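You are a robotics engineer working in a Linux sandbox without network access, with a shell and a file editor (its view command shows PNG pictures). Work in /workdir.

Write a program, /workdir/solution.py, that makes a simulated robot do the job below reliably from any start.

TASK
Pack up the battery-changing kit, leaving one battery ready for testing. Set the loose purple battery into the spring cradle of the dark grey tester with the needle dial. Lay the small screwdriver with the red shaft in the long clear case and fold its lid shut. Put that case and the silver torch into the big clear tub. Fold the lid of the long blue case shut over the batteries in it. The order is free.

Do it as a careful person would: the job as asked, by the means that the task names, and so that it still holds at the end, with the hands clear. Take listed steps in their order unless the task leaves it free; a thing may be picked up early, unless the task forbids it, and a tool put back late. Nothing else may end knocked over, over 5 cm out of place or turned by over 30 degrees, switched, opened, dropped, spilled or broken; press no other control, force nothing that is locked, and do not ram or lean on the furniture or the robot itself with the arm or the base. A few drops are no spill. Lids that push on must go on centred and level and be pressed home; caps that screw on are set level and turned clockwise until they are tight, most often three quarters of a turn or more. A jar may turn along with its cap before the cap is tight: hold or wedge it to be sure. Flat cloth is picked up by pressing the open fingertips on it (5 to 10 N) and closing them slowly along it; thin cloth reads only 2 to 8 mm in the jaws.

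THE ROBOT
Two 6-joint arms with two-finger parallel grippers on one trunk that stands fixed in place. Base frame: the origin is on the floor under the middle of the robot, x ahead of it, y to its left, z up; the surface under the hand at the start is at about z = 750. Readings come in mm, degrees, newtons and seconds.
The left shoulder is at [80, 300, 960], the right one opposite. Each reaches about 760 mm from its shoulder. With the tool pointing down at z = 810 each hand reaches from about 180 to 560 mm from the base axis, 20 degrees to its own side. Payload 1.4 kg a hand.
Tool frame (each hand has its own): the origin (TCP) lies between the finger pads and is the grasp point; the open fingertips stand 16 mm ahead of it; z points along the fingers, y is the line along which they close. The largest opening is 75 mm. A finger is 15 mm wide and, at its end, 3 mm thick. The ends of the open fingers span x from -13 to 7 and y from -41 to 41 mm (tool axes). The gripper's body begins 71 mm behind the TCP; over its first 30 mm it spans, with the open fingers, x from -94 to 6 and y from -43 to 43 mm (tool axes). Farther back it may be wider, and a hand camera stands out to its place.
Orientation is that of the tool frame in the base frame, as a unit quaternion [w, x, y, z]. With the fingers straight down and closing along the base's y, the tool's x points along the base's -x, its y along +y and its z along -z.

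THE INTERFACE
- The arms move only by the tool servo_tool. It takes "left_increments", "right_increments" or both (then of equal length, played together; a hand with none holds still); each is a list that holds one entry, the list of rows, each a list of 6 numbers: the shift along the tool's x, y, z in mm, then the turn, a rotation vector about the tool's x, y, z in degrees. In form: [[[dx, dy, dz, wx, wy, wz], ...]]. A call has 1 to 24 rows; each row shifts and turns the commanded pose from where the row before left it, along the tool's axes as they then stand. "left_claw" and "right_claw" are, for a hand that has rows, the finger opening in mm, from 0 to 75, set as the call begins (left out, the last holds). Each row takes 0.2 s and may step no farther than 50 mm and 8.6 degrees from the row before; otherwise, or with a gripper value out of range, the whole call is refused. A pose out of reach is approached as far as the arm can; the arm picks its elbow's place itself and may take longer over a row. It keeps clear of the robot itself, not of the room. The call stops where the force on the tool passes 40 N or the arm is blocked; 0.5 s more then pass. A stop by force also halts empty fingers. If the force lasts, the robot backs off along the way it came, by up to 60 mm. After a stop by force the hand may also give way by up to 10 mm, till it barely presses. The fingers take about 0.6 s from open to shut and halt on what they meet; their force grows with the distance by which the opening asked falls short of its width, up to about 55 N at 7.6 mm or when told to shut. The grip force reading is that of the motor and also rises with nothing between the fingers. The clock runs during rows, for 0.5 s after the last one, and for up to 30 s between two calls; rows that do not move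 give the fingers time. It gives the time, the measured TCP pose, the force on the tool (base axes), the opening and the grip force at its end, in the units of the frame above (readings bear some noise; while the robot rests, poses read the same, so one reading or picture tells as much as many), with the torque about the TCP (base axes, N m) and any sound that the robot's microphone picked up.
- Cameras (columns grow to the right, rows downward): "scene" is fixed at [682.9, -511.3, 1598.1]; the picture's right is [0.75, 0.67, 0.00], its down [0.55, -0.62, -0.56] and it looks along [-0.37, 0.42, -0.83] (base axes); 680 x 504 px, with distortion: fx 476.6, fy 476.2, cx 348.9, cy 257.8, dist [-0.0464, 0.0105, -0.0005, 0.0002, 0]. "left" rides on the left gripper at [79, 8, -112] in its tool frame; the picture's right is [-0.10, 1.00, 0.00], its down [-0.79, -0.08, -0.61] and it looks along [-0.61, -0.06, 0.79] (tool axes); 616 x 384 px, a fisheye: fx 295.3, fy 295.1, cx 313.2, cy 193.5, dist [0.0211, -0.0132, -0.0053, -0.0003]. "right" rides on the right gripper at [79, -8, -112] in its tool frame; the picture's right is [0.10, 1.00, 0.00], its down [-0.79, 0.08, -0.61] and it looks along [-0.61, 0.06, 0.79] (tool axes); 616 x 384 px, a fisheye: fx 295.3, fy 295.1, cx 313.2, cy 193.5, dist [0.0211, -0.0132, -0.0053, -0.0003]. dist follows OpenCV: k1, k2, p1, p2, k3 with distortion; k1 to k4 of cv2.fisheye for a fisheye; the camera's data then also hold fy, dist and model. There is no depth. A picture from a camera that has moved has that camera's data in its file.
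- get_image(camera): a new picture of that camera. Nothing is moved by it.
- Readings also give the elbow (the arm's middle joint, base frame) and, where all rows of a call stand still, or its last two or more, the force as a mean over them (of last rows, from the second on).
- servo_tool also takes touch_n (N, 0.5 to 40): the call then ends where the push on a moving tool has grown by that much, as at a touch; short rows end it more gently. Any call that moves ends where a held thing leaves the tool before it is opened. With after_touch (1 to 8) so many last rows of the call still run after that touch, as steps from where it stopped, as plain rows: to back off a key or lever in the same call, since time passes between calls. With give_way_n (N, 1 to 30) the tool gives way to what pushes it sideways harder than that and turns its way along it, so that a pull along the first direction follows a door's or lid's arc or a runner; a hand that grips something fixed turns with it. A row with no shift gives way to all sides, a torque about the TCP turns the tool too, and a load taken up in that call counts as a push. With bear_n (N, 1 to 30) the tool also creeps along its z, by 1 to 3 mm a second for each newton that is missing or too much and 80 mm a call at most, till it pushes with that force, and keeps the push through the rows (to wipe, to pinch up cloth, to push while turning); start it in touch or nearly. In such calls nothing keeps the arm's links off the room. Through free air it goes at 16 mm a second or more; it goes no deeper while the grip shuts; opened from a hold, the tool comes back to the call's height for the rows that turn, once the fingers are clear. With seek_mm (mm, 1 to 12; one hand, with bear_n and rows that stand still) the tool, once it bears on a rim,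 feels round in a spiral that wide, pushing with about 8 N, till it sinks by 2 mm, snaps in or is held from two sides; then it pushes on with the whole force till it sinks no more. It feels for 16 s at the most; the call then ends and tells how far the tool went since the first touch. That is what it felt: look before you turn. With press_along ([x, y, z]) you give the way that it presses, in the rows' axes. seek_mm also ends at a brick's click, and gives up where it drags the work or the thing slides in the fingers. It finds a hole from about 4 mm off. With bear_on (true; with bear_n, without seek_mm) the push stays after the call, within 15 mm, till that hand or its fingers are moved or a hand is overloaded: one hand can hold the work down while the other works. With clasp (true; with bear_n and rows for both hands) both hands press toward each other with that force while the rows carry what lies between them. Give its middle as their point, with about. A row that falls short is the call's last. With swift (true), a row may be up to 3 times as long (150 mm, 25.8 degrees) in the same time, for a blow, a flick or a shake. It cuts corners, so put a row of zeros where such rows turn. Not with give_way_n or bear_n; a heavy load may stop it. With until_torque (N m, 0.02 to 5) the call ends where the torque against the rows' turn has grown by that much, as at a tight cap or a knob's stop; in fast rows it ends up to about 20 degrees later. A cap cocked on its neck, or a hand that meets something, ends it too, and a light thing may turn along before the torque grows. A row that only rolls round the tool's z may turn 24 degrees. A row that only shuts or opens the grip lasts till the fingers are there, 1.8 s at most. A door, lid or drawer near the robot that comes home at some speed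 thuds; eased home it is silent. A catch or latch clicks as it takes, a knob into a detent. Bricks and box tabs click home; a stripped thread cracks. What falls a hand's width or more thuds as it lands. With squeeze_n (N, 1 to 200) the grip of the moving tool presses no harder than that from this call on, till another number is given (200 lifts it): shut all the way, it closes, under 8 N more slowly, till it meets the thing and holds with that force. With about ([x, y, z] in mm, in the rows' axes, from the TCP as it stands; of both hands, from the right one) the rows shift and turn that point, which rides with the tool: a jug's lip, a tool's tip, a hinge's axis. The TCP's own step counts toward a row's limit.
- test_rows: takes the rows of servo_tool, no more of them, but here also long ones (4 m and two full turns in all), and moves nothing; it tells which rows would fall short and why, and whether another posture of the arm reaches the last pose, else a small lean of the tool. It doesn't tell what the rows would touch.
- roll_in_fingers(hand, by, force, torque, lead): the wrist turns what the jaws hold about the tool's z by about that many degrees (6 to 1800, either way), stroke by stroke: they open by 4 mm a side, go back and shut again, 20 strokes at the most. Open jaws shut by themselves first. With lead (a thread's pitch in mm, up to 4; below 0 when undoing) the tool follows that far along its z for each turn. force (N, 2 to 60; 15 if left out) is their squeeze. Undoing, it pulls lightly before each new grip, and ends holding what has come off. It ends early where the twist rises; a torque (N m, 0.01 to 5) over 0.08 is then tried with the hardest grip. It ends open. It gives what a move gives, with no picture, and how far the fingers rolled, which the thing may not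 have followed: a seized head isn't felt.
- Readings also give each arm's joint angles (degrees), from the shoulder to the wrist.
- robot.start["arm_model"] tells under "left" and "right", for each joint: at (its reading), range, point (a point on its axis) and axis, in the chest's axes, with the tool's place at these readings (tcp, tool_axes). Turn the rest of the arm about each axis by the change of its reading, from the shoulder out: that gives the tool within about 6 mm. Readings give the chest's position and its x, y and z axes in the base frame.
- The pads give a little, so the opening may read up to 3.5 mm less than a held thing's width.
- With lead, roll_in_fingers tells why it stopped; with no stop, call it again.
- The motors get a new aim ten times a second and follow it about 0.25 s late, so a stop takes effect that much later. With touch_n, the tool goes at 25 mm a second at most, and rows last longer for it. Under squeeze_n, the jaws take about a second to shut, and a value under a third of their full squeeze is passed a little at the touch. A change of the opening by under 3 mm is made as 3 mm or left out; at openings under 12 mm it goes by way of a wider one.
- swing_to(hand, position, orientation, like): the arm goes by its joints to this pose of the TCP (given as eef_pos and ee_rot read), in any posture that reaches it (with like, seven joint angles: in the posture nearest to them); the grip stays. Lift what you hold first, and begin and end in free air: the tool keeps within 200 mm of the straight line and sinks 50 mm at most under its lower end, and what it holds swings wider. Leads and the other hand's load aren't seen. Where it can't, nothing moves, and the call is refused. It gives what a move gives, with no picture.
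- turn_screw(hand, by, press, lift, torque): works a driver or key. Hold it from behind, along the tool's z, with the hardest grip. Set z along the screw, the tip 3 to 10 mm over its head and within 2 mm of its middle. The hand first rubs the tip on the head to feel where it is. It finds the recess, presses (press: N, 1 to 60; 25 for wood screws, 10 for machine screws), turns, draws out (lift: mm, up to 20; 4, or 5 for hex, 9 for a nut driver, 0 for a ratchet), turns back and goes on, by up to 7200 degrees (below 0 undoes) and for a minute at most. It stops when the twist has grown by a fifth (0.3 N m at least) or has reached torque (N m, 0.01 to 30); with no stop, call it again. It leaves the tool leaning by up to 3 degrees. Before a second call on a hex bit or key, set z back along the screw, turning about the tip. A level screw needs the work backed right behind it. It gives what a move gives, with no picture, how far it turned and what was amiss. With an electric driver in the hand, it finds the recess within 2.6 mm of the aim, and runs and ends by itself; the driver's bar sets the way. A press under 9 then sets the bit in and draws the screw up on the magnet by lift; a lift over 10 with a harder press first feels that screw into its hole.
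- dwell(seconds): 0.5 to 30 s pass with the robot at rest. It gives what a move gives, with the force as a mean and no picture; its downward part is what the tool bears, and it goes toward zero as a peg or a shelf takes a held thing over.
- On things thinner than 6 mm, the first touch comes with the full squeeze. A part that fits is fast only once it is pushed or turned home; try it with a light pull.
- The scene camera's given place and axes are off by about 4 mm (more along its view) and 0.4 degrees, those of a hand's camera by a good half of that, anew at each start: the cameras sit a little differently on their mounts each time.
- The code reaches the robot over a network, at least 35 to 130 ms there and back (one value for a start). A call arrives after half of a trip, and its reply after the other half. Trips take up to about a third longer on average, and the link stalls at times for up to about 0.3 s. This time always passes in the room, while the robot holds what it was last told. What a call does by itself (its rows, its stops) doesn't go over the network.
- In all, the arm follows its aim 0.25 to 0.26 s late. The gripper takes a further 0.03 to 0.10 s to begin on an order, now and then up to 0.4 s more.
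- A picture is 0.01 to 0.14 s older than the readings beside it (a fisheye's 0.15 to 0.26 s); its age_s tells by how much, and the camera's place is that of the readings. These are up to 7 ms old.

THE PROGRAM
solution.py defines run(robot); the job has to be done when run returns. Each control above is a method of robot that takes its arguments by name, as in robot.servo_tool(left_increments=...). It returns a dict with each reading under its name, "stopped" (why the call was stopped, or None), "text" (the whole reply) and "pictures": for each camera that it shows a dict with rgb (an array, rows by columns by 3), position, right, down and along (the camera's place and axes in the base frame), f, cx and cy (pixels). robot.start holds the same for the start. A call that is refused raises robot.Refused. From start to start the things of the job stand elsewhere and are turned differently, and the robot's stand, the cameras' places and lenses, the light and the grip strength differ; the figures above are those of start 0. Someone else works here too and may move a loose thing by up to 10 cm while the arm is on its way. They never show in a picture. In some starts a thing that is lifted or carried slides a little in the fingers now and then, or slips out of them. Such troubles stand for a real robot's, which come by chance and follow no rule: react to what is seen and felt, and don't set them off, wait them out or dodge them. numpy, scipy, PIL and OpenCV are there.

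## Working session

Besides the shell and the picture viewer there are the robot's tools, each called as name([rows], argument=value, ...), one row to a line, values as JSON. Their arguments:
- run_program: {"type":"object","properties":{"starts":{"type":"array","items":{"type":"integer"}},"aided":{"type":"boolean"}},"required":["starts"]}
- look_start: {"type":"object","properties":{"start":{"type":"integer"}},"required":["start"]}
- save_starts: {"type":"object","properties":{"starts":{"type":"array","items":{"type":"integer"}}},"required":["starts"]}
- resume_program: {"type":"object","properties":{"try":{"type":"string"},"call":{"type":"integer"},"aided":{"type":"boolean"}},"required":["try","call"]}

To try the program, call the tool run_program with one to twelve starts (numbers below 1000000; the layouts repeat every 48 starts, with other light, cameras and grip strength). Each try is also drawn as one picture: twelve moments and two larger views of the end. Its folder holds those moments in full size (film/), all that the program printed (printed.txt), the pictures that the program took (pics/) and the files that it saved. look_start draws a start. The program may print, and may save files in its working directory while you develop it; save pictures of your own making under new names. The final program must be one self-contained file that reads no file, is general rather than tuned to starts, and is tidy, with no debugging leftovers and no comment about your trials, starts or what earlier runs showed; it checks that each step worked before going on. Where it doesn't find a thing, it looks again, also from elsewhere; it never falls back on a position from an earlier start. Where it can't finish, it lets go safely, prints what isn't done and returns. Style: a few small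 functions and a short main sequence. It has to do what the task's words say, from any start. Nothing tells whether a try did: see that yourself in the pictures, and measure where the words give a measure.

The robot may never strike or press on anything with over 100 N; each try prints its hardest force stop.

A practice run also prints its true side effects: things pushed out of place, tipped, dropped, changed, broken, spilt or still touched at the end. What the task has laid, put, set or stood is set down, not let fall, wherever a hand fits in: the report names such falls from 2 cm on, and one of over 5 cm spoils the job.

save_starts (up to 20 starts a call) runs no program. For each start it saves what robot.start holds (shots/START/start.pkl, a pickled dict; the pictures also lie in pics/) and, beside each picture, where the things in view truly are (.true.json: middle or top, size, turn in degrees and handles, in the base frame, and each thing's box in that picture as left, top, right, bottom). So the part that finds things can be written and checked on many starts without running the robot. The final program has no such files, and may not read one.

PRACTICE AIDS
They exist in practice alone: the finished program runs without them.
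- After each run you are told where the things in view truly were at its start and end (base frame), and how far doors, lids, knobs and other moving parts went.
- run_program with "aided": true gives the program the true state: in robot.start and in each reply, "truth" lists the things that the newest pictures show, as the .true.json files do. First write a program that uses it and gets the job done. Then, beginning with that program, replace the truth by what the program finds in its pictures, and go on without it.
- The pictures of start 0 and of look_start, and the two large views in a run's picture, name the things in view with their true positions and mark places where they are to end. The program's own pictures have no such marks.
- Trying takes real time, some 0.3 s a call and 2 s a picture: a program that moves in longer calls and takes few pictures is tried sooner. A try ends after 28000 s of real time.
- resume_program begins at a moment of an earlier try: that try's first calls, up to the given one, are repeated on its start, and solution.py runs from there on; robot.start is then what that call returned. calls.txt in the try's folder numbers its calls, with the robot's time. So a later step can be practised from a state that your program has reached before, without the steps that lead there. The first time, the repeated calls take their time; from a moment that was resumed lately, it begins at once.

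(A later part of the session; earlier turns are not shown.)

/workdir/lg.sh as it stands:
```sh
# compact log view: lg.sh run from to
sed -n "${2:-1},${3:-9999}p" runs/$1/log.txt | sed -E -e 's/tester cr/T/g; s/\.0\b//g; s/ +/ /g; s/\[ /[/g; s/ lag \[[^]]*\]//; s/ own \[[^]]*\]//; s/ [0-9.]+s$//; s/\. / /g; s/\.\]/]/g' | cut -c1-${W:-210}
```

```bash
cd /workdir; cat src/e_things.py; python3 build.py "dict(states=1)"
```

```text
# ---------------------------------------------------------------- what the things look like

class Paint(NamedTuple):
    """A colour: its ranges of red, blue and light, and the mix of channels in which its rim shows."""
    low: tuple
    high: tuple
    contrast: tuple


WOOD = Paint((-0.16, -0.4, -1.3), (0.16, 0.12, 0.6), ())
CLEAR = Paint((-0.13, 0.12, -0.6), (0.0, 0.4, 0.7), (-3, -1, 4, 0, 0, 0))
BLUISH = Paint((-0.35, 0.15, -0.7), (-0.08, 0.55, 0.5), (-3, 0, 3, 0, 0, 0))
PAST_BLUISH = BLUISH._replace(contrast=(3, 0, -3, 0, 0, 0))
TEAL = Paint((-0.7, 0.25, -0.8), (-0.22, 0.7, 0.3), (-2, 0, 2, 0, 0, 0))
SILVER = Paint((-0.2, 0.24, -0.8), (-0.04, 0.48, 2), (0, 0, 0, -1.5, 1.5, 0))
PALE = SILVER._replace(contrast=(0, 1, 0, 0, 0, 0))
PURPLE = Paint((0.02, 0.45, -1.3), (0.5, 1.2, 0.4), (0, -1.5, 1.5, 0, 0, 0))
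WHITE = Paint((-0.25, 0.2, -0.2), (0.05, 0.5, 2), (0.3, 0.4, 0.3, 0, 0, 0))
RED = Paint((0.25, -0.15, -1.6), (2, 0.5, 0.2), (2, -2, 0, 0, 0, 0))
SLATE = Paint((-0.7, 0.3, -2.2), (-0.1, 1.0, -0.35), (-1, -0.5, 0.5, 0, 0, 0))
YELLOW = Paint((-0.1, -2, -0.8), (0.5, -0.3, 1), (1, 0.5, -1.5, 0, 0, 0))


def rod(*rings):
    """The rings of a round part along x, each given by its x, radius and height."""
    around = np.linspace(0, 2 * np.pi, 24, endpoint=False)
    return np.vstack([np.c_[x + 0 * around, r * np.cos(around), z + r * np.sin(around)] for x, r, z in rings])


def rod_bulk(*rings):
    """Points all over such a round part."""
    xs, radii, heights = np.transpose(rings)
    return rod(*((x, np.interp(x, xs, radii), np.interp(x, xs, heights)) for x in np.arange(xs[0], xs[-1] + 1, 6)))[::2]


def plate(xs, ys, z, corner=0.0):
    """The rim of a level rectangle with round corners."""
    around = np.radians(np.arange(7.5, 360, 15))
    x, y = np.cos(around), np.sin(around)
    return np.c_[np.where(x > 0, xs[1] - corner, xs[0] + corner) + corner * x,
                 np.where(y > 0, ys[1] - corner, ys[0] + corner) + corner * y, z + 0 * x]


class Kind(NamedTuple):
    """A kind of thing: convex parts with their paints, and points that fill it.

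    Its frame stands on the table under its middle, with x along its length.
    """
    parts: list
    bulk: np.ndarray
    symmetry: int = 360     # the turn after which it looks the same
    marks: list = None      # level patches of paint to spot it by, where its parts won't do
    sleeved: bool = False   # whether its parts are round bands whose paint leaves their ends bare


def hinge(width, height, angle):
    """The pose of a case's lid, turned open about the upper edge of its +y side."""
    return shift([0, width / 2, height]) @ turn(-angle * X) @ shift([0, -width / 2, -height])


def case_kind(paint, length, width, height, angle):
    xs, ys = np.array([-length, length]) / 2, np.array([-width, width]) / 2
    inset, lid = np.array([3, -3]), hinge(width, height, angle)
    tray = np.vstack([plate(xs + inset, ys + inset, 0, 4), plate(xs, ys, height, 6)])
    cover = apply(lid, np.vstack([plate(xs, ys, height, 6), plate(xs + inset / 2, ys + inset / 2, height + 7, 5)]))
    edge = apply(lid, lattice(xs + 2 * inset, [ys[0], ys[0] + 3], [height, height + 7]))
    parts = [(tray, paint), (cover, paint), (edge, paint)] if angle else [(np.vstack([tray, cover]), paint)]
    walls = block((xs[0], ys[0], 0), (xs[1], ys[1], height))
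    walls = walls[(abs(walls[:, 0]) > xs[1] - 1) | (abs(walls[:, 1]) > ys[1] - 1)]
    bulk = np.vstack([walls, apply(lid, block((xs[0], ys[0], height), (xs[1], ys[1], height + 7), 7))])
    return Kind(parts, bulk, 360 if angle else 180)


BATTERY = Kind([(rod((-24.5, 7, 7), (9.5, 7, 7)), PURPLE), (rod((9.5, 7, 7), (23, 7, 7)), PALE)],
               rod_bulk((-24, 7, 7), (24, 7, 7)), sleeved=True)
TESTER = Kind([(np.vstack([plate((-42.2, 36.4), (-13, 89.3), z, 2) for z in (0, 22.4)]), SLATE),
               (plate((-34.8, 29), (43, 81.7), 22.7), WHITE),
               (np.vstack([plate((-9.6, 3.6), (17.4, 30.6), z, 6.6) for z in (23, 27)]), YELLOW)],
              np.vstack([block((-43, 14, 0), (37, 90, 22.5)), block((-43, -14, 0), (-32, 14, 22.5)),
                         block((26, -14, 0), (37, 14, 24)), plate((-9.6, 3.6), (17.4, 30.6), 27, 6.6)]))
SCREWDRIVER = Kind([(rod((-64, 6, 6.5), (12, 6, 6.5)), CLEAR), (rod((13, 2.5, 6.5), (56, 2.3, 6.5)), RED)],
                   rod_bulk((-69, 6.5, 6.5), (12, 6.5, 6.5), (15, 3, 6.5), (69, 3, 6.5)))
TORCH = Kind([(rod((-81, 14, 14), (26, 15, 19.5)), SILVER),
              (rod((26, 15, 19.5), (44, 21, 20.5), (83, 21.7, 22)), SILVER)],
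             rod_bulk((-84, 14, 14), (26, 15, 19.5), (44, 21, 21), (84, 22, 22)))
TUB = Kind([(np.vstack([rounded_square(136.6, 90.5), rounded_square(136.2, 102.6), rounded_square(111.5, 7.4)]), BLUISH),
            (rounded_square(123.2, 102.7), PAST_BLUISH)],
           np.vstack([rounded_square(103 + 0.18 * z, z, 150) for z in range(8, 117, 6)] +
                     [rounded_square(half, z, 150) for half, z in ((136, 91), (136, 97), (136, 103), (130, 109), (128, 116))]),
           180, [(rounded_square(half, z, stretch=1), BLUISH) for half, z in ((110, 6), (135, 100))])
CLEAR_SIZE, BLUE_SIZE = (212, 68, 19), (200, 74, 20)
CLEAR_OPEN, CLEAR_SHUT = (case_kind(CLEAR, *CLEAR_SIZE, angle) for angle in (95, 0))
BLUE_OPEN, BLUE_SHUT = (case_kind(TEAL, *BLUE_SIZE, angle) for angle in (90, 0))
1950 lines
```

run_program(starts=[116,117,118,119,120,121,122,123], aided=true)

```text
start 116: the program ran to its end; ended at 379 s after 266 calls; force stops 0; side effects: none; picture: runs/047_start116/film.png
truly, at the start (base frame, mm): doubtful battery middle [698.0, 322.0, 757.0], turned 108.0 degrees; tester cradle top [654.0, 181.0, 760.0], turned -90.0 degrees; small screwdriver middle [323.0, 254.0, 757.0], turned -86.0 degrees; clear case top [496.0, 245.0, 754.0], turned 32.0 degrees; clear case lid middle [473.0, 281.0, 804.0], turned to 95.0 degrees (shut 0.0, open 95.0); clear case middle [496.0, 245.0, 759.0], turned 32.0 degrees; clear plastic tub middle [622.0, -41.0, 808.0], turned -176.0 degrees; torch middle [331.0, -112.0, 772.0], turned 93.0 degrees; blue case lid middle [533.0, -306.0, 808.0], turned to 90.0 degrees (shut 0.0, open 95.0); new battery middle [470.0, -240.0, 761.0], turned -88.0 degrees; blue case middle [490.0, -306.0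, 760.0], turned -90.0 degrees; new battery middle [486.0, -242.0, 761.0], turned -91.0 degrees; new battery middle [503.0, -248.0, 761.0], turned 94.0 degrees; test button middle [678.0, 184.0, 773.0], slid to -0.0 (shut 0.0, open 3.0); battery tester middle [690.0, 184.0, 764.0], turned -90.0 degrees; notebook middle [680.0, -530.0, 756.0], turned -6.0 degrees
truly, at the end (base frame, mm): doubtful battery middle [660.0, 175.0, 767.0], turned -90.0 degrees; tester cradle top [659.0, 176.0, 760.0], turned -89.0 degrees; small screwdriver middle [620.0, -9.0, 766.0], turned 95.0 degrees; clear case top [648.0, -39.0, 764.0], turned 95.0 degrees; clear case lid middle [645.0, -40.0, 784.0], turned to -0.0 degrees (shut 0.0, open 95.0); clear case middle [647.0, -39.0, 769.0], turned 95.0 degrees; clear plastic tub middle [622.0, -41.0, 808.0], turned -176.0 degrees; torch middle [578.0, -32.0, 776.0], turned -86.0 degrees; blue case lid middle [489.0, -306.0, 775.0], turned to -0.0 degrees (shut 0.0, open 95.0)
truly, parts that move: clear case lid turns from 0 (shut) to 95 (open) degrees: 95 at the start, -0 to 95.1 on the way, -0 at the end; blue case lid turns from 0 (shut) to 95 (open) degrees: 90 at the start, -0 to 90 on the way, -0 at the end; test button slides from 0 (shut) to 3 (open) mm: -0 at the start, -0 to -0 on the way, -0 at the end; reverse button slides from 0 (shut) to 2 (open) mm: -0 at the start, -0 to -0 on the way, -0 at the end; forward button slides from 0 (shut) to 2 (open) mm: -0 at the start, -0 to -0 on the way, -0 at the end; tester cradle spring slides from 0 (shut) to 6 (open) mm: -0 at the start, -0 to 3.6 on the way, 2.8 at the end; tester needle turns from -50 (shut) to 50 (open) degrees: -50 at the start, -50 to -50 on the way,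 -50 at the end; pink case lid turns from 0 (shut) to 95 (open) degrees: -0 at the start, -0 to -0 on the way, -0 at the end

start 117: the program ran to its end; ended at 473 s after 326 calls; force stops 4, the hardest at 40 N; side effects: none; picture: runs/047_start117/film.png
truly, at the start (base frame, mm): doubtful battery middle [593.0, 226.0, 757.0], turned 178.0 degrees; tester cradle top [554.0, 86.0, 760.0], turned -90.0 degrees; small screwdriver middle [347.0, 59.0, 757.0], turned -176.0 degrees; clear case top [413.0, 172.0, 754.0], turned 15.0 degrees; clear case lid middle [402.0, 214.0, 804.0], turned to 95.0 degrees (shut 0.0, open 95.0); clear case middle [413.0, 172.0, 759.0], turned 15.0 degrees; clear plastic tub middle [418.0, -151.0, 808.0], turned -90.0 degrees; torch middle [237.0, -153.0, 772.0], turned 94.0 degrees; blue case lid middle [433.0, -401.0, 808.0], turned to 90.0 degrees (shut 0.0, open 95.0); new battery middle [386.0, -337.0, 761.0], turned -91.0 degrees; new battery middle [403.0, -343.0, 761.0], turned 94.0 degrees; new battery middle [370.0, -335.0, 761.0], turned -88.0 degrees; blue case middle [390.0, -401.0, 760.0], turned -90.0 degrees; tester cradle spring middle [554.0, 111.0, 767.0], slid to -0.0 (shut 0.0, open 6.0); notebook middle [580.0, -480.0, 756.0], turned -6.0 degrees; test button middle [578.0, 89.0, 773.0], slid to -0.0 (shut 0.0, open 3.0)
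truly, at the end (base frame, mm): doubtful battery middle [553.0, 72.0, 767.0], turned -88.0 degrees; tester cradle top [552.0, 72.0, 760.0], turned -88.0 degrees; small screwdriver middle [403.0, -148.0, 766.0], turned -180.0 degrees; clear case top [418.0, -172.0, 762.0], turned 0.0 degrees; clear case lid middle [418.0, -170.0, 782.0], turned to -0.0 degrees (shut 0.0, open 95.0); clear case middle [418.0, -172.0, 767.0], turned 0.0 degrees; clear plastic tub middle [418.0, -151.0, 808.0], turned -90.0 degrees; torch middle [414.0, -96.0, 776.0], turned -2.0 degrees; blue case lid middle [389.0, -401.0, 775.0], turned to -0.0 degrees (shut 0.0, open 95.0); blue case middle [389.0, -401.0, 760.0], turned -90.0 degrees; new battery middle [370.0, -335.0, 761.0], turned -88.0 degrees; new battery middle [386.0, -337.0, 761.0], turned -91.0 degrees; new battery middle [403.0, -343.0, 761.0], turned 94.0 degrees; yellow duster middle [473.0, -742.0, 751.0], its own corners [[363.0, -649.0, 751.0], [378.0, -846.0, 752.0], [576.0, -831.0, 752.0], [561.0, -635.0, 752.0]], 100% lying open; plastic pot plant middle [564.0, 684.0, 823.0], turned -90.0 degrees; remote control middle [562.0, 590.0, 763.0], turned -86.0 degrees
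truly, parts that move: clear case lid turns from 0 (shut) to 95 (open) degrees: 95 at the start, -0 to 95 on the way, -0 at the end; blue case lid turns from 0 (shut) to 95 (open) degrees: 90 at the start, -0 to 90 on the way, -0 at the end; tester cradle spring slides from 0 (shut) to 6 (open) mm: -0 at the start, -0 to 3.5 on the way, 2.8 at the end; test button slides from 0 (shut) to 3 (open) mm: -0 at the start, -0 to -0 on the way, -0 at the end; reverse button slides from 0 (shut) to 2 (open) mm: -0 at the start, -0 to -0 on the way, -0 at the end; forward button slides from 0 (shut) to 2 (open) mm: -0 at the start, -0 to -0 on the way, -0 at the end; tester needle turns from -50 (shut) to 50 (open) degrees: -50 at the start, -50 to -50 on the way, -50 at the end
stow_torch: the right arm stopped: stopped in row 4 (right hand): the force on the tool passed its limit at 40 N (the readings are from after the stop); the commanded pose is now the measured one
stow_torch: the right arm stopped: stopped in row 4 (right hand): the force on the tool passed its limit at 40 N (the readings are from after the stop); the commanded pose is now the measured one
stow_torch: the right arm stopped: stopped in row 1 (right hand): the force on the tool passed its limit at 40 N (the readings are from after the stop); the commanded pose is now the measured one
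stow_torch: the right arm stopped: stopped in row 1 (right hand): the force on the tool passed its limit at 40 N (the readings are from after the stop); the commanded pose is now the measured one
stow_torch: the right arm stopped: a pose is out of reach

start 118: the program ran to its end; ended at 341 s after 235 calls; force stops 0; side effects: none; picture: runs/047_start118/film.png
truly, at the start (base frame, mm): doubtful battery middle [523.0, 213.0, 757.0], turned 121.0 degrees; tester cradle top [604.0, 17.0, 760.0], turned -90.0 degrees; small screwdriver middle [298.0, 64.0, 757.0], turned -87.0 degrees; clear case top [406.0, 51.0, 754.0], turned 112.0 degrees; clear case lid middle [366.0, 35.0, 804.0], turned to 95.0 degrees (shut 0.0, open 95.0); clear case middle [406.0, 51.0, 759.0], turned 112.0 degrees; clear plastic tub middle [510.0, -213.0, 808.0], turned 90.0 degrees; torch middle [322.0, -212.0, 772.0], turned -96.0 degrees; blue case lid middle [483.0, -470.0, 808.0], turned to 90.0 degrees (shut 0.0, open 95.0); new battery middle [420.0, -404.0, 761.0], turned -88.0 degrees; new battery middle [436.0, -406.0, 761.0], turned -91.0 degrees; new battery middle [453.0, -412.0, 761.0], turned 94.0 degrees; blue case middle [440.0, -470.0, 760.0], turned -90.0 degrees; notebook middle [630.0, -480.0, 756.0], turned -6.0 degrees; plush bee middle [717.0, 467.0, 778.0]; test button middle [628.0, 20.0, 773.0], slid to -0.0 (shut 0.0, open 3.0)
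truly, at the end (base frame, mm): doubtful battery middle [605.0, 7.0, 767.0], turned -90.0 degrees; tester cradle top [605.0, 7.0, 760.0], turned -89.0 degrees; small screwdriver middle [507.0, -208.0, 765.0], turned 178.0 degrees; clear case top [510.0, -203.0, 758.0], turned 0.0 degrees; clear case lid middle [510.0, -203.0, 778.0], turned to -0.0 degrees (shut 0.0, open 95.0); clear case middle [510.0, -203.0, 763.0], turned 0.0 degrees; clear plastic tub middle [510.0, -213.0, 808.0], turned 90.0 degrees; torch middle [513.0, -275.0, 776.0], turned 180.0 degrees; blue case lid middle [439.0, -470.0, 775.0], turned to -0.0 degrees (shut 0.0, open 95.0); blue case middle [440.0, -470.0, 760.0], turned -90.0 degrees; new battery middle [420.0, -404.0, 761.0], turned -88.0 degrees; new battery middle [436.0, -406.0, 761.0], turned -91.0 degrees; new battery middle [453.0, -412.0, 761.0], turned 94.0 degrees; yellow duster middle [523.0, -742.0, 751.0], its own corners [[413.0, -649.0, 751.0], [428.0, -846.0, 752.0], [626.0, -831.0, 752.0], [611.0, -635.0, 752.0]], 100% lying open
truly, parts that move: clear case lid turns from 0 (shut) to 95 (open) degrees: 95 at the start, -0 to 95 on the way, -0 at the end; blue case lid turns from 0 (shut) to 95 (open) degrees: 90 at the start, -0 to 90 on the way, -0 at the end; test button slides from 0 (shut) to 3 (open) mm: -0 at the start, -0 to -0 on the way, -0 at the end; reverse button slides from 0 (shut) to 2 (open) mm: -0 at the start, -0 to -0 on the way, -0 at the end; forward button slides from 0 (shut) to 2 (open) mm: -0 at the start, -0 to -0 on the way, -0 at the end; tester cradle spring slides from 0 (shut) to 6 (open) mm: -0 at the start, -0 to 3.5 on the way, 2.8 at the end; tester needle turns from -50 (shut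) to 50 (open) degrees: -50 at the start, -50 to -50 on the way, -50 at the end

start 119: the program ran to its end; ended at 368 s after 260 calls; force stops 0; side effects: none; picture: runs/047_start119/film.png
truly, at the start (base frame, mm): doubtful battery middle [658.0, 276.0, 757.0], turned -110.0 degrees; tester cradle top [627.0, 147.0, 760.0], turned -90.0 degrees; small screwdriver middle [318.0, 162.0, 757.0], turned -75.0 degrees; clear case top [463.0, 194.0, 754.0], turned -47.0 degrees; clear case lid middle [494.0, 223.0, 804.0], turned to 95.0 degrees (shut 0.0, open 95.0); clear case middle [463.0, 194.0, 759.0], turned -47.0 degrees; clear plastic tub middle [503.0, -70.0, 808.0], turned -90.0 degrees; torch middle [315.0, -89.0, 772.0], turned -89.0 degrees; blue case lid middle [506.0, -340.0, 808.0], turned to 90.0 degrees (shut 0.0, open 95.0); new battery middle [443.0, -274.0, 761.0], turned -88.0 degrees; new battery middle [459.0, -276.0, 761.0], turned -91.0 degrees; new battery middle [476.0, -282.0, 761.0], turned 94.0 degrees; blue case middle [463.0, -340.0, 760.0], turned -90.0 degrees; tester cradle spring middle [627.0, 172.0, 767.0], slid to -0.0 (shut 0.0, open 6.0); test button middle [651.0, 150.0, 773.0], slid to -0.0 (shut 0.0, open 3.0); battery tester middle [663.0, 150.0, 764.0], turned -90.0 degrees
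truly, at the end (base frame, mm): doubtful battery middle [624.0, 138.0, 767.0], turned -89.0 degrees; tester cradle top [625.0, 138.0, 760.0], turned -88.0 degrees; small screwdriver middle [502.0, -89.0, 765.0], turned -179.0 degrees; clear case top [504.0, -65.0, 758.0], turned -179.0 degrees; clear case lid middle [504.0, -64.0, 778.0], turned to -0.0 degrees (shut 0.0, open 95.0); clear case middle [504.0, -65.0, 763.0], turned -179.0 degrees; clear plastic tub middle [504.0, -77.0, 808.0], turned -90.0 degrees; torch middle [502.0, -143.0, 776.0], turned 180.0 degrees; blue case lid middle [462.0, -340.0, 775.0], turned to -0.0 degrees (shut 0.0, open 95.0); blue case middle [463.0, -340.0, 760.0], turned -90.0 degrees; new battery middle [443.0, -274.0, 761.0], turned -88.0 degrees
truly, parts that move: clear case lid turns from 0 (shut) to 95 (open) degrees: 95 at the start, -0 to 95 on the way, -0 at the end; blue case lid turns from 0 (shut) to 95 (open) degrees: 90 at the start, -0 to 90 on the way, -0 at the end; tester cradle spring slides from 0 (shut) to 6 (open) mm: -0 at the start, -0 to 3.6 on the way, 2.8 at the end; test button slides from 0 (shut) to 3 (open) mm: -0 at the start, -0 to -0 on the way, -0 at the end; reverse button slides from 0 (shut) to 2 (open) mm: -0 at the start, -0 to -0 on the way, -0 at the end; forward button slides from 0 (shut) to 2 (open) mm: -0 at the start, -0 to -0 on the way, -0 at the end; pink case lid turns from 0 (shut) to 95 (open) degrees: -0 at the start, -0 to -0 on the way, -0 at the end; tester needle turns from -50 (shut) to 50 (open) degrees: -50 at the start, -50 to -50 on the way, -50 at the end

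start 120: the program ran to its end; ended at 353 s after 238 calls; force stops 0; side effects: none; picture: runs/047_start120/film.png
truly, at the start (base frame, mm): doubtful battery middle [617.0, 230.0, 757.0], turned -114.0 degrees; tester cradle top [604.0, 42.0, 760.0], turned -90.0 degrees; small screwdriver middle [274.0, -5.0, 757.0], turned 82.0 degrees; clear case top [381.0, 101.0, 754.0], turned -88.0 degrees; clear case lid middle [424.0, 102.0, 804.0], turned to 95.0 degrees (shut 0.0, open 95.0); clear case middle [381.0, 101.0, 759.0], turned -88.0 degrees; clear plastic tub middle [511.0, -165.0, 808.0], turned -2.0 degrees; torch middle [282.0, -275.0, 772.0], turned -76.0 degrees; blue case lid middle [483.0, -445.0, 808.0], turned to 90.0 degrees (shut 0.0, open 95.0); new battery middle [420.0, -379.0, 761.0], turned -88.0 degrees; new battery middle [436.0, -381.0, 761.0], turned -91.0 degrees; new battery middle [453.0, -387.0, 761.0], turned 94.0 degrees; blue case middle [440.0, -445.0, 760.0], turned -90.0 degrees; notebook middle [630.0, -480.0, 756.0], turned -6.0 degrees; test button middle [628.0, 45.0, 773.0], slid to -0.0 (shut 0.0, open 3.0); battery tester middle [640.0, 45.0, 764.0], turned -90.0 degrees
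truly, at the end (base frame, mm): doubtful battery middle [609.0, 32.0, 767.0], turned -90.0 degrees; tester cradle top [608.0, 32.0, 760.0], turned -90.0 degrees; small screwdriver middle [531.0, -171.0, 765.0], turned -92.0 degrees; clear case top [522.0, -166.0, 758.0], turned 87.0 degrees; clear case lid middle [523.0, -166.0, 778.0], turned to -0.0 degrees (shut 0.0, open 95.0); clear case middle [522.0, -166.0, 763.0], turned 87.0 degrees; clear plastic tub middle [511.0, -165.0, 808.0], turned -2.0 degrees; torch middle [444.0, -163.0, 776.0], turned 88.0 degrees; blue case lid middle [439.0, -445.0, 775.0], turned to -0.0 degrees (shut 0.0, open 95.0); blue case middle [440.0, -445.0, 760.0], turned -90.0 degrees; new battery middle [420.0, -379.0, 761.0], turned -88.0 degrees; new battery middle [436.0, -381.0, 761.0], turned -91.0 degrees; new battery middle [453.0, -387.0, 761.0], turned 94.0 degrees; yellow duster middle [523.0, -742.0, 751.0], its own corners [[413.0, -649.0, 751.0], [428.0, -846.0, 752.0], [626.0, -831.0, 752.0], [611.0, -635.0, 752.0]], 100% lying open
truly, parts that move: clear case lid turns from 0 (shut) to 95 (open) degrees: 95 at the start, -0 to 95 on the way, -0 at the end; blue case lid turns from 0 (shut) to 95 (open) degrees: 90 at the start, -0 to 90 on the way, -0 at the end; test button slides from 0 (shut) to 3 (open) mm: -0 at the start, -0 to -0 on the way, -0 at the end; reverse button slides from 0 (shut) to 2 (open) mm: -0 at the start, -0 to -0 on the way, -0 at the end; forward button slides from 0 (shut) to 2 (open) mm: -0 at the start, -0 to -0 on the way, -0 at the end; tester cradle spring slides from 0 (shut) to 6 (open) mm: -0 at the start, -0 to 3.6 on the way, 2.8 at the end; tester needle turns from -50 (shut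) to 50 (open) degrees: -50 at the start, -50 to -50 on the way, -50 at the end; pink case lid turns from 0 (shut) to 95 (open) degrees: -0 at the start, -0 to -0 on the way, -0 at the end

start 121: the program ran to its end; ended at 347 s after 259 calls; force stops 0; side effects: none; picture: runs/047_start121/film.png
truly, at the start (base frame, mm): doubtful battery middle [626.0, 275.0, 757.0], turned -116.0 degrees; tester cradle top [604.0, 43.0, 760.0], turned -90.0 degrees; small screwdriver middle [373.0, 131.0, 757.0], turned -179.0 degrees; clear case top [443.0, 49.0, 754.0], turned 164.0 degrees; clear case lid middle [431.0, 8.0, 804.0], turned to 95.0 degrees (shut 0.0, open 95.0); clear case middle [443.0, 49.0, 759.0], turned 164.0 degrees; clear plastic tub middle [480.0, -174.0, 808.0], turned -90.0 degrees; torch middle [290.0, -234.0, 772.0], turned -90.0 degrees; blue case lid middle [483.0, -444.0, 808.0], turned to 90.0 degrees (shut 0.0, open 95.0); new battery middle [420.0, -378.0, 761.0], turned -88.0 degrees; new battery middle [436.0, -380.0, 761.0], turned -91.0 degrees; new battery middle [453.0, -386.0, 761.0], turned 94.0 degrees; blue case middle [440.0, -444.0, 760.0], turned -90.0 degrees; remote control middle [612.0, 540.0, 763.0], turned -86.0 degrees; notebook middle [630.0, -530.0, 756.0], turned -6.0 degrees; reverse button middle [646.0, 534.0, 777.0], slid to -0.0 (shut 0.0, open 2.0)
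truly, at the end (base frame, mm): doubtful battery middle [604.0, 36.0, 767.0], turned -90.0 degrees; tester cradle top [603.0, 36.0, 760.0], turned -90.0 degrees; small screwdriver middle [481.0, -169.0, 765.0], turned -1.0 degrees; clear case top [480.0, -163.0, 758.0], turned 0.0 degrees; clear case lid middle [480.0, -163.0, 778.0], turned to -0.0 degrees (shut 0.0, open 95.0); clear case middle [480.0, -163.0, 763.0], turned 0.0 degrees; clear plastic tub middle [480.0, -174.0, 808.0], turned -90.0 degrees; torch middle [477.0, -230.0, 775.0], turned 0.0 degrees; blue case lid middle [439.0, -444.0, 775.0], turned to -0.0 degrees (shut 0.0, open 95.0); blue case middle [440.0, -444.0, 760.0], turned -90.0 degrees; new battery middle [420.0, -378.0, 761.0], turned -88.0 degrees; new battery middle [436.0, -380.0, 761.0], turned -91.0 degrees; new battery middle [453.0, -386.0, 761.0], turned 94.0 degrees; yellow duster middle [523.0, -792.0, 751.0], its own corners [[413.0, -699.0, 751.0], [428.0, -896.0, 752.0], [626.0, -881.0, 752.0], [611.0, -685.0, 752.0]], 100% lying open
truly, parts that move: clear case lid turns from 0 (shut) to 95 (open) degrees: 95 at the start, -0 to 95 on the way, -0 at the end; blue case lid turns from 0 (shut) to 95 (open) degrees: 90 at the start, -0 to 90 on the way, -0 at the end; reverse button slides from 0 (shut) to 2 (open) mm: -0 at the start, -0 to -0 on the way, -0 at the end; test button slides from 0 (shut) to 3 (open) mm: -0 at the start, -0 to -0 on the way, -0 at the end; forward button slides from 0 (shut) to 2 (open) mm: -0 at the start, -0 to -0 on the way, -0 at the end; tester cradle spring slides from 0 (shut) to 6 (open) mm: -0 at the start, -0 to 3.6 on the way, 2.8 at the end; tester needle turns from -50 (shut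) to 50 (open) degrees: -50 at the start, -50 to -50 on the way, -50 at the end; pink case lid turns from 0 (shut) to 95 (open) degrees: -0 at the start, -0 to -0 on the way, -0 at the end

start 122: the program ran to its end; ended at 390 s after 282 calls; force stops 0; side effects: none; picture: runs/047_start122/film.png
truly, at the start (base frame, mm): doubtful battery middle [669.0, 305.0, 757.0], turned 122.0 degrees; tester cradle top [604.0, 137.0, 760.0], turned -90.0 degrees; small screwdriver middle [280.0, 218.0, 757.0], turned 76.0 degrees; clear case top [457.0, 224.0, 754.0], turned -59.0 degrees; clear case lid middle [494.0, 246.0, 804.0], turned to 95.0 degrees (shut 0.0, open 95.0); clear case middle [457.0, 224.0, 759.0], turned -59.0 degrees; clear plastic tub middle [511.0, -94.0, 808.0], turned 91.0 degrees; torch middle [267.0, -232.0, 772.0], turned 100.0 degrees; blue case lid middle [483.0, -350.0, 808.0], turned to 90.0 degrees (shut 0.0, open 95.0); new battery middle [420.0, -284.0, 761.0], turned -88.0 degrees; new battery middle [436.0, -286.0, 761.0], turned -91.0 degrees; new battery middle [453.0, -292.0, 761.0], turned 94.0 degrees; blue case middle [440.0, -350.0, 760.0], turned -90.0 degrees; test button middle [628.0, 140.0, 773.0], slid to -0.0 (shut 0.0, open 3.0); battery tester middle [640.0, 140.0, 764.0], turned -90.0 degrees; notebook middle [630.0, -480.0, 756.0], turned -6.0 degrees
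truly, at the end (base frame, mm): doubtful battery middle [609.0, 130.0, 767.0], turned -88.0 degrees; tester cradle top [607.0, 130.0, 760.0], turned -88.0 degrees; small screwdriver middle [510.0, -104.0, 765.0], turned 1.0 degrees; clear case top [511.0, -82.0, 758.0], turned 1.0 degrees; clear case lid middle [511.0, -83.0, 778.0], turned to -0.0 degrees (shut 0.0, open 95.0); clear case middle [511.0, -82.0, 763.0], turned 1.0 degrees; clear plastic tub middle [511.0, -94.0, 808.0], turned 91.0 degrees; torch middle [505.0, -161.0, 776.0], turned 1.0 degrees; blue case lid middle [439.0, -350.0, 775.0], turned to -0.0 degrees (shut 0.0, open 95.0); blue case middle [440.0, -350.0, 760.0], turned -90.0 degrees; yellow duster middle [523.0, -742.0, 751.0], its own corners [[413.0, -649.0, 751.0], [428.0, -846.0, 752.0], [626.0, -831.0, 752.0], [611.0, -635.0, 752.0]], 100% lying open; new battery middle [420.0, -284.0, 761.0], turned -88.0 degrees; new battery middle [436.0, -286.0, 761.0], turned -91.0 degrees; new battery middle [453.0, -292.0, 761.0], turned 94.0 degrees
truly, parts that move: clear case lid turns from 0 (shut) to 95 (open) degrees: 95 at the start, -0 to 95 on the way, -0 at the end; blue case lid turns from 0 (shut) to 95 (open) degrees: 90 at the start, -0 to 90 on the way, -0 at the end; test button slides from 0 (shut) to 3 (open) mm: -0 at the start, -0 to -0 on the way, -0 at the end; reverse button slides from 0 (shut) to 2 (open) mm: -0 at the start, -0 to -0 on the way, -0 at the end; forward button slides from 0 (shut) to 2 (open) mm: -0 at the start, -0 to -0 on the way, -0 at the end; tester cradle spring slides from 0 (shut) to 6 (open) mm: -0 at the start, -0 to 3.6 on the way, 2.8 at the end; tester needle turns from -50 (shut) to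 50 (open) degrees: -50 at the start, -50 to -50 on the way, -50 at the end; pink case lid turns from 0 (shut) to 95 (open) degrees: -0 at the start, -0 to -0 on the way, -0 at the end
stow_case: the jaws do not get round the clear case

start 123: the program ran to its end; ended at 330 s after 234 calls; force stops 0; side effects: none; picture: runs/047_start123/film.png
truly, at the start (base frame, mm): doubtful battery middle [514.0, 227.0, 757.0], turned 97.0 degrees; tester cradle top [554.0, 31.0, 760.0], turned -90.0 degrees; small screwdriver middle [213.0, -31.0, 757.0], turned 108.0 degrees; clear case top [394.0, 105.0, 754.0], turned 172.0 degrees; clear case lid middle [388.0, 62.0, 804.0], turned to 95.0 degrees (shut 0.0, open 95.0); clear case middle [394.0, 105.0, 759.0], turned 172.0 degrees; clear plastic tub middle [438.0, -181.0, 808.0], turned -80.0 degrees; torch middle [232.0, -309.0, 772.0], turned 83.0 degrees; blue case lid middle [433.0, -456.0, 808.0], turned to 90.0 degrees (shut 0.0, open 95.0); new battery middle [386.0, -392.0, 761.0], turned -91.0 degrees; new battery middle [370.0, -390.0, 761.0], turned -88.0 degrees; new battery middle [403.0, -398.0, 761.0], turned 94.0 degrees; blue case middle [390.0, -456.0, 760.0], turned -90.0 degrees; notebook middle [580.0, -480.0, 756.0], turned -6.0 degrees; plush bee middle [667.0, 467.0, 778.0]; test button middle [578.0, 34.0, 773.0], slid to -0.0 (shut 0.0, open 3.0)
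truly, at the end (base frame, mm): doubtful battery middle [552.0, 23.0, 767.0], turned -89.0 degrees; tester cradle top [551.0, 23.0, 760.0], turned -89.0 degrees; small screwdriver middle [431.0, -161.0, 765.0], turned -170.0 degrees; clear case top [435.0, -169.0, 758.0], turned -170.0 degrees; clear case lid middle [435.0, -168.0, 778.0], turned to -0.0 degrees (shut 0.0, open 95.0); clear case middle [435.0, -169.0, 763.0], turned -170.0 degrees; clear plastic tub middle [438.0, -181.0, 808.0], turned -79.0 degrees; torch middle [444.0, -246.0, 776.0], turned 9.0 degrees; blue case lid middle [389.0, -456.0, 775.0], turned to -0.0 degrees (shut 0.0, open 95.0); blue case middle [390.0, -456.0, 760.0], turned -90.0 degrees; new battery middle [370.0, -390.0, 761.0], turned -88.0 degrees; new battery middle [386.0, -392.0, 761.0], turned -91.0 degrees; new battery middle [403.0, -398.0, 761.0], turned 94.0 degrees; yellow duster middle [473.0, -742.0, 751.0], its own corners [[363.0, -649.0, 751.0], [378.0, -846.0, 752.0], [576.0, -831.0, 752.0], [561.0, -635.0, 752.0]], 100% lying open; plastic pot plant middle [564.0, 684.0, 823.0], turned -90.0 degrees; remote control middle [562.0, 590.0, 763.0], turned -86.0 degrees
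truly, parts that move: clear case lid turns from 0 (shut) to 95 (open) degrees: 95 at the start, -0 to 95.2 on the way, -0 at the end; blue case lid turns from 0 (shut) to 95 (open) degrees: 90 at the start, -0 to 90 on the way, -0 at the end; test button slides from 0 (shut) to 3 (open) mm: -0 at the start, -0 to -0 on the way, -0 at the end; reverse button slides from 0 (shut) to 2 (open) mm: -0 at the start, -0 to -0 on the way, -0 at the end; forward button slides from 0 (shut) to 2 (open) mm: -0 at the start, -0 to -0 on the way, -0 at the end; tester cradle spring slides from 0 (shut) to 6 (open) mm: -0 at the start, -0 to 3.6 on the way, 2.8 at the end; tester needle turns from -50 (shut) to 50 (open) degrees: -50 at the start, -50 to -50 on the way, -50 at the end; pink case lid turns from 0 (shut) to 95 (open) degrees: -0 at the start, -0 to -0 on the way, -0 at the end
```

```bash
cd /workdir; bash lg.sh 047_start117 1 9999 | sed -n '/== stow_torch/,$p' | grep -v -E "look|scene" | sed -E 's/stopped in row ([0-9]+).*/STOP \1/; s/ yaw -?[0-9]+ span/ span/' | cut -c1-200 | head -75
```

```text
== stow_torch t 272.6 call 196
 approach right torch holding None cost 3.6 goal (237.8 -173.4 771.2) x [-12.4 97.5 18.7] z [18.7 20.8 -96 ]
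 #197 t284.1 l (298.9 570.2 923.9) z [9.9 4.3 -99.4] F [-0.1 -0.5 -1 ] gap 74.9 0 
 #198 t286.1 l (184.1 596.4 931) z [1.6 -1 -100 ] F [1.4 3.7 1 ] gap 74.9 0.2 
 #199 t290.3 r (231.1 -179.1 912.6) z [18.9 21 -95.9] F [1.9 -0.6 0.7] gap 74.9 0.1 
 #200 t291.1 r (231.4 -179 912.7) z [19 21 -95.9] F [-0.7 0.1 0.1] gap 74.9 0 
 search ['TORCH'] (236.9 -153.1 750) yaw 94.5 agree 0.82 moved [0.2 -0.2 -0.4]
 #203 t292.7 r (231.2 -178.9 912.6) z [19 20.9 -95.9] F [0 -0.1 1.1] gap 46.1 0.1 
 #204 t294.9 r (230.4 -180.6 800.3) z [18.2 20.2 -96.2] F [-1 1 2.7] gap 46.1 0.1 
 search ['TORCH'] (237.7 -155.8 750) yaw 94.6 agree 0.68 moved [0.8 -2.8 0.1]
 #207 t296.3 r (232.1 -183.7 800.7) z [18.8 20.3 -96.1] F [0.1 2.5 -3.7] gap 46.1 0.1 
 settled [-0.6 -0.7 -1.2 -0.2 0 -0.2]
 #208 t297.9 r (236.1 -177.8 771.7) z [18.1 20.5 -96.2] F [0.2 -0.6 2.6] gap 46.1 0.1 stops so far: 1, the hardest at 40 N | STOP 4
!! stow_torch: the right arm stopped: STOP 4
 approach right torch holding None cost 3.9 goal (238.8 -176.4 771.2) x [-11.9 97.5 18.7] z [18.8 20.7 -96 ]
 #209 t306.7 r (230.9 -178.6 911.5) z [18.9 20.5 -96 ] F [-1.2 -1.9 -4.3] gap 46.1 0 stops so far: 1, the hardest at 40 N
 #210 t307.5 r (230.9 -178.6 911.4) z [18.9 20.5 -96 ] F [-1.1 0.1 0.5] gap 46.1 0.1 stops so far: 1, the hardest at 40 N
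 #211 t309.1 r (232 -183.2 909) z [17.5 20.2 -96.4] F [-1.8 1 -1 ] gap 74.9 0.1 stops so far: 1, the hardest at 40 N
 #212 t309.9 r (231.8 -183.3 909.1) z [17.6 20.2 -96.4] F [1.4 -0.2 1.1] gap 74.9 0 stops so far: 1, the hardest at 40 N
 search ['TORCH'] (236.8 -153 750) yaw 94.7 agree 0.81 moved [-1 2.8 0.1]
 #215 t311.5 r (231.7 -182.9 909.3) z [17.5 20.5 -96.3] F [0.4 0.5 0.8] gap 46.1 0.2 stops so far: 1, the hardest at 40 N
 #216 t313.7 r (230.7 -180.4 801.8) z [17.7 20.4 -96.3] F [-0.4 -1.6 2.9] gap 46.1 0.1 stops so far: 1, the hardest at 40 N
 search ['TORCH'] (237.6 -155.6 750) yaw 94.8 agree 0.63 moved [0.8 -2.6 0 ]
 #219 t315.1 r (231.5 -183.1 801.2) z [18.7 20.8 -96 ] F [-1.2 0.5 2.5] gap 46.1 0.1 stops so far: 1, the hardest at 40 N
 settled [-1.2 -0.3 -0.7 -0 -0 0.2]
 #220 t316.7 r (237.9 -176.9 772.3) z [18.7 20.7 -96 ] F [-0.2 -0.5 2.4] gap 45.8 0.1 stops so far: 2, the hardest at 40 N | STOP 4
!! stow_torch: the right arm stopped: STOP 4
 approach right torch holding None cost 3.9 goal (238.7 -176.2 771.2) x [-12.1 97.5 18.7] z [18.8 20.7 -96 ]
 #221 t325.2 r (232 -183 911.7) z [19.5 20.7 -95.9] F [-1.1 0.5 -2.7] gap 46.1 0 stops so far: 2, the hardest at 40 N
 #222 t326 r (231.8 -183.1 912.1) z [19.3 20.7 -95.9] F [-0.3 0.6 0.2] gap 46.1 0.1 stops so far: 2, the hardest at 40 N
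 #223 t327.6 r (232 -183.5 909.3) z [17.8 20.5 -96.2] F [-1.7 1 -2 ] gap 74.9 0.1 stops so far: 2, the hardest at 40 N
 #224 t328.4 r (231.8 -183.6 909.3) z [17.8 20.5 -96.2] F [2 -0.6 0.1] gap 74.9 0 stops so far: 2, the hardest at 40 N
 search ['TORCH'] (236.6 -152.9 750) yaw 94.4 agree 0.78 moved [-1 2.7 -0.4]
 #227 t330 r (231.6 -183.1 909.2) z [17.7 20.5 -96.2] F [0.1 0.5 0.1] gap 74.9 0.1 stops so far: 2, the hardest at 40 N
 #228 t330.9 r (231.6 -183.1 909.2) z [17.7 20.5 -96.2] F [0.6 0.2 0.6] gap 46.1 0 stops so far: 2, the hardest at 40 N
 #229 t333.2 r (229.8 -179.8 800.7) z [17.7 20.2 -96.3] F [0 -0.9 2.1] gap 46.1 0 stops so far: 2, the hardest at 40 N
 search ['TORCH'] (237.5 -155.2 750) yaw 94.7 agree 0.64 moved [0.9 -2.3 0.3]
 #232 t334.5 r (232 -182.6 801.1) z [18.8 21 -95.9] F [2.3 2.4 -1 ] gap 46.1 0.1 stops so far: 2, the hardest at 40 N
 settled [-0.6 -0.3 -0.9 0.2 0 -0.1]
 #233 t335.9 r (236.1 -176.7 772) z [18.4 20.6 -96.1] F [-3.2 -5.4 13.6] gap 45.8 0.2 stops so far: 2, the hardest at 40 N
 #234 t336.7 r (236.4 -176.5 771.7) z [17.8 20.3 -96.3] F [-4.8 -6.5 17.2] gap 46.1 0 stops so far: 2, the hardest at 40 N
 #235 t337.5 r (235.7 -176 771.6) z [17.4 20.8 -96.2] F [-2.4 -5.5 19.1] gap 45.8 0.1 stops so far: 2, the hardest at 40 N
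 #236 t338.3 r (236 -176.5 771.6) z [17.5 20.3 -96.4] F [-0.3 -8.1 15.3] gap 45.8 0 stops so far: 2, the hardest at 40 N
 #237 t339.1 r (235.6 -176.1 771.5) z [17.5 20.8 -96.2] F [-1.9 -7.9 18.5] gap 45.8 0.1 stops so far: 2, the hardest at 40 N
 settled [-2.9 -0.4 0.3 0 0.8 0 ]
 #238 t340.7 r (235.9 -177.1 771.2) z [17.4 20.8 -96.2] F [-3 -2.7 13.9] gap 45.8 0.1 stops so far: 2, the hardest at 40 N
 pressed [-0 -0 -2] [-2.7 -1.4 2 0 0.7 0.3]
 #239 t341.6 r (232.7 -176.7 771.2) z [16.3 21.4 -96.3] F [-0.1 -0.6 0.9] gap 36.2 0.1 stops so far: 3, the hardest at 40 N | STOP 1
!! stow_torch: the right arm stopped: STOP 1
 approach right torch holding None cost 3.8 goal (238.6 -175.7 771.2) x [-12 97.5 18.7] z [18.8 20.7 -96 ]
 #240 t349.8 r (233.6 -183.8 911.2) z [19.8 19.8 -96 ] F [-0.4 -0.1 -3 ] gap 36.2 0.1 stops so far: 3, the hardest at 40 N
 #241 t350.6 r (233.7 -183.8 911.3) z [19.9 19.8 -96 ] F [-1 0.2 -0.5] gap 36.2 0.2 stops so far: 3, the hardest at 40 N
 #242 t352.1 r (231.8 -183.2 909.8) z [18.2 20 -96.3] F [-1.9 -0.8 -2.3] gap 74.9 0.1 stops so far: 3, the hardest at 40 N
 #243 t352.9 r (231.7 -183.2 909.7) z [18.2 20 -96.3] F [-0.4 -1.1 -0.2] gap 74.9 0.1 stops so far: 3, the hardest at 40 N
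 search ['TORCH'] (234.3 -153.3 750) yaw 92.4 agree 0.77 moved [-3.2 1.9 -2.3]
 #246 t355.6 r (231.7 -183.2 909.7) z [18.2 19.9 -96.3] F [-0.4 0.2 0.3] gap 45.6 0.1 stops so far: 3, the hardest at 40 N
 #247 t357.8 r (226.7 -180.5 801.5) z [18.8 19.7 -96.2] F [0.5 -1.4 2 ] gap 45.6 0.1 stops so far: 3, the hardest at 40 N
 search ['TORCH'] (234.6 -156.5 750) yaw 92.4 agree 0.59 moved [0.3 -3.2 -0 ]
 #250 t359.3 r (226.8 -184.3 799.7) z [18.8 19.5 -96.3] F [2.8 3.1 -0.2] gap 45.6 0 stops so far: 3, the hardest at 40 N
 #251 t360.1 r (228.3 -183.4 802.3) z [19.9 20.2 -95.9] F [1.2 0 -2 ] gap 45.6 0.1 stops so far: 3, the hardest at 40 N
 settled [-0.3 0 0.4 0.2 -0.1 -0.4]
 #252 t361.8 r (231.7 -178.3 772.3) z [18.8 19.9 -96.2] F [-4 -5.4 16.9] gap 45.4 0 stops so far: 3, the hardest at 40 N
 #253 t362.6 r (231.6 -177.6 772) z [18.4 19.7 -96.3] F [-7.4 -6.1 18.9] gap 45.6 0 stops so far: 3, the hardest at 40 N
 #254 t363.4 r (231.5 -177.8 771.9) z [18.2 19.7 -96.4] F [-3.3 -7.4 18 ] gap 45.4 0.2 stops so far: 3, the hardest at 40 N
 #255 t364.2 r (231.5 -177.8 771.8) z [18.2 19.7 -96.4] F [-3.8 -7 22.2] gap 45.4 0.1 stops so far: 3, the hardest at 40 N
 #256 t365 r (231.5 -178 771.8) z [18.1 19.5 -96.4] F [-2.7 -6.3 20 ] gap 45.4 0.1 stops so far: 3, the hardest at 40 N
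 settled [-3.3 -0.9 0.6 -0.2 0.9 -0 ]
 #257 t366.6 r (231.2 -178.7 771.6) z [18.5 19.9 -96.2] F [-4.8 -9.5 21.7] gap 45.4 0 stops so far: 3, the hardest at 40 N
 pressed [-0 -0 -2] [-3.6 -1.6 2.4 0 0.7 -0 ]
 #258 t367.5 r (228.7 -177.9 771.6) z [17.2 20.6 -96.3] F [-0.1 0 0.9] gap 35.5 0.1 stops so far: 4, the hardest at 40 N | STOP 1
!! stow_torch: the right arm stopped: STOP 1
== state put_back at call 258
== put_back t 367.5 call 258
== state return_tub at call 258
== return_tub t 367.5 call 258
```

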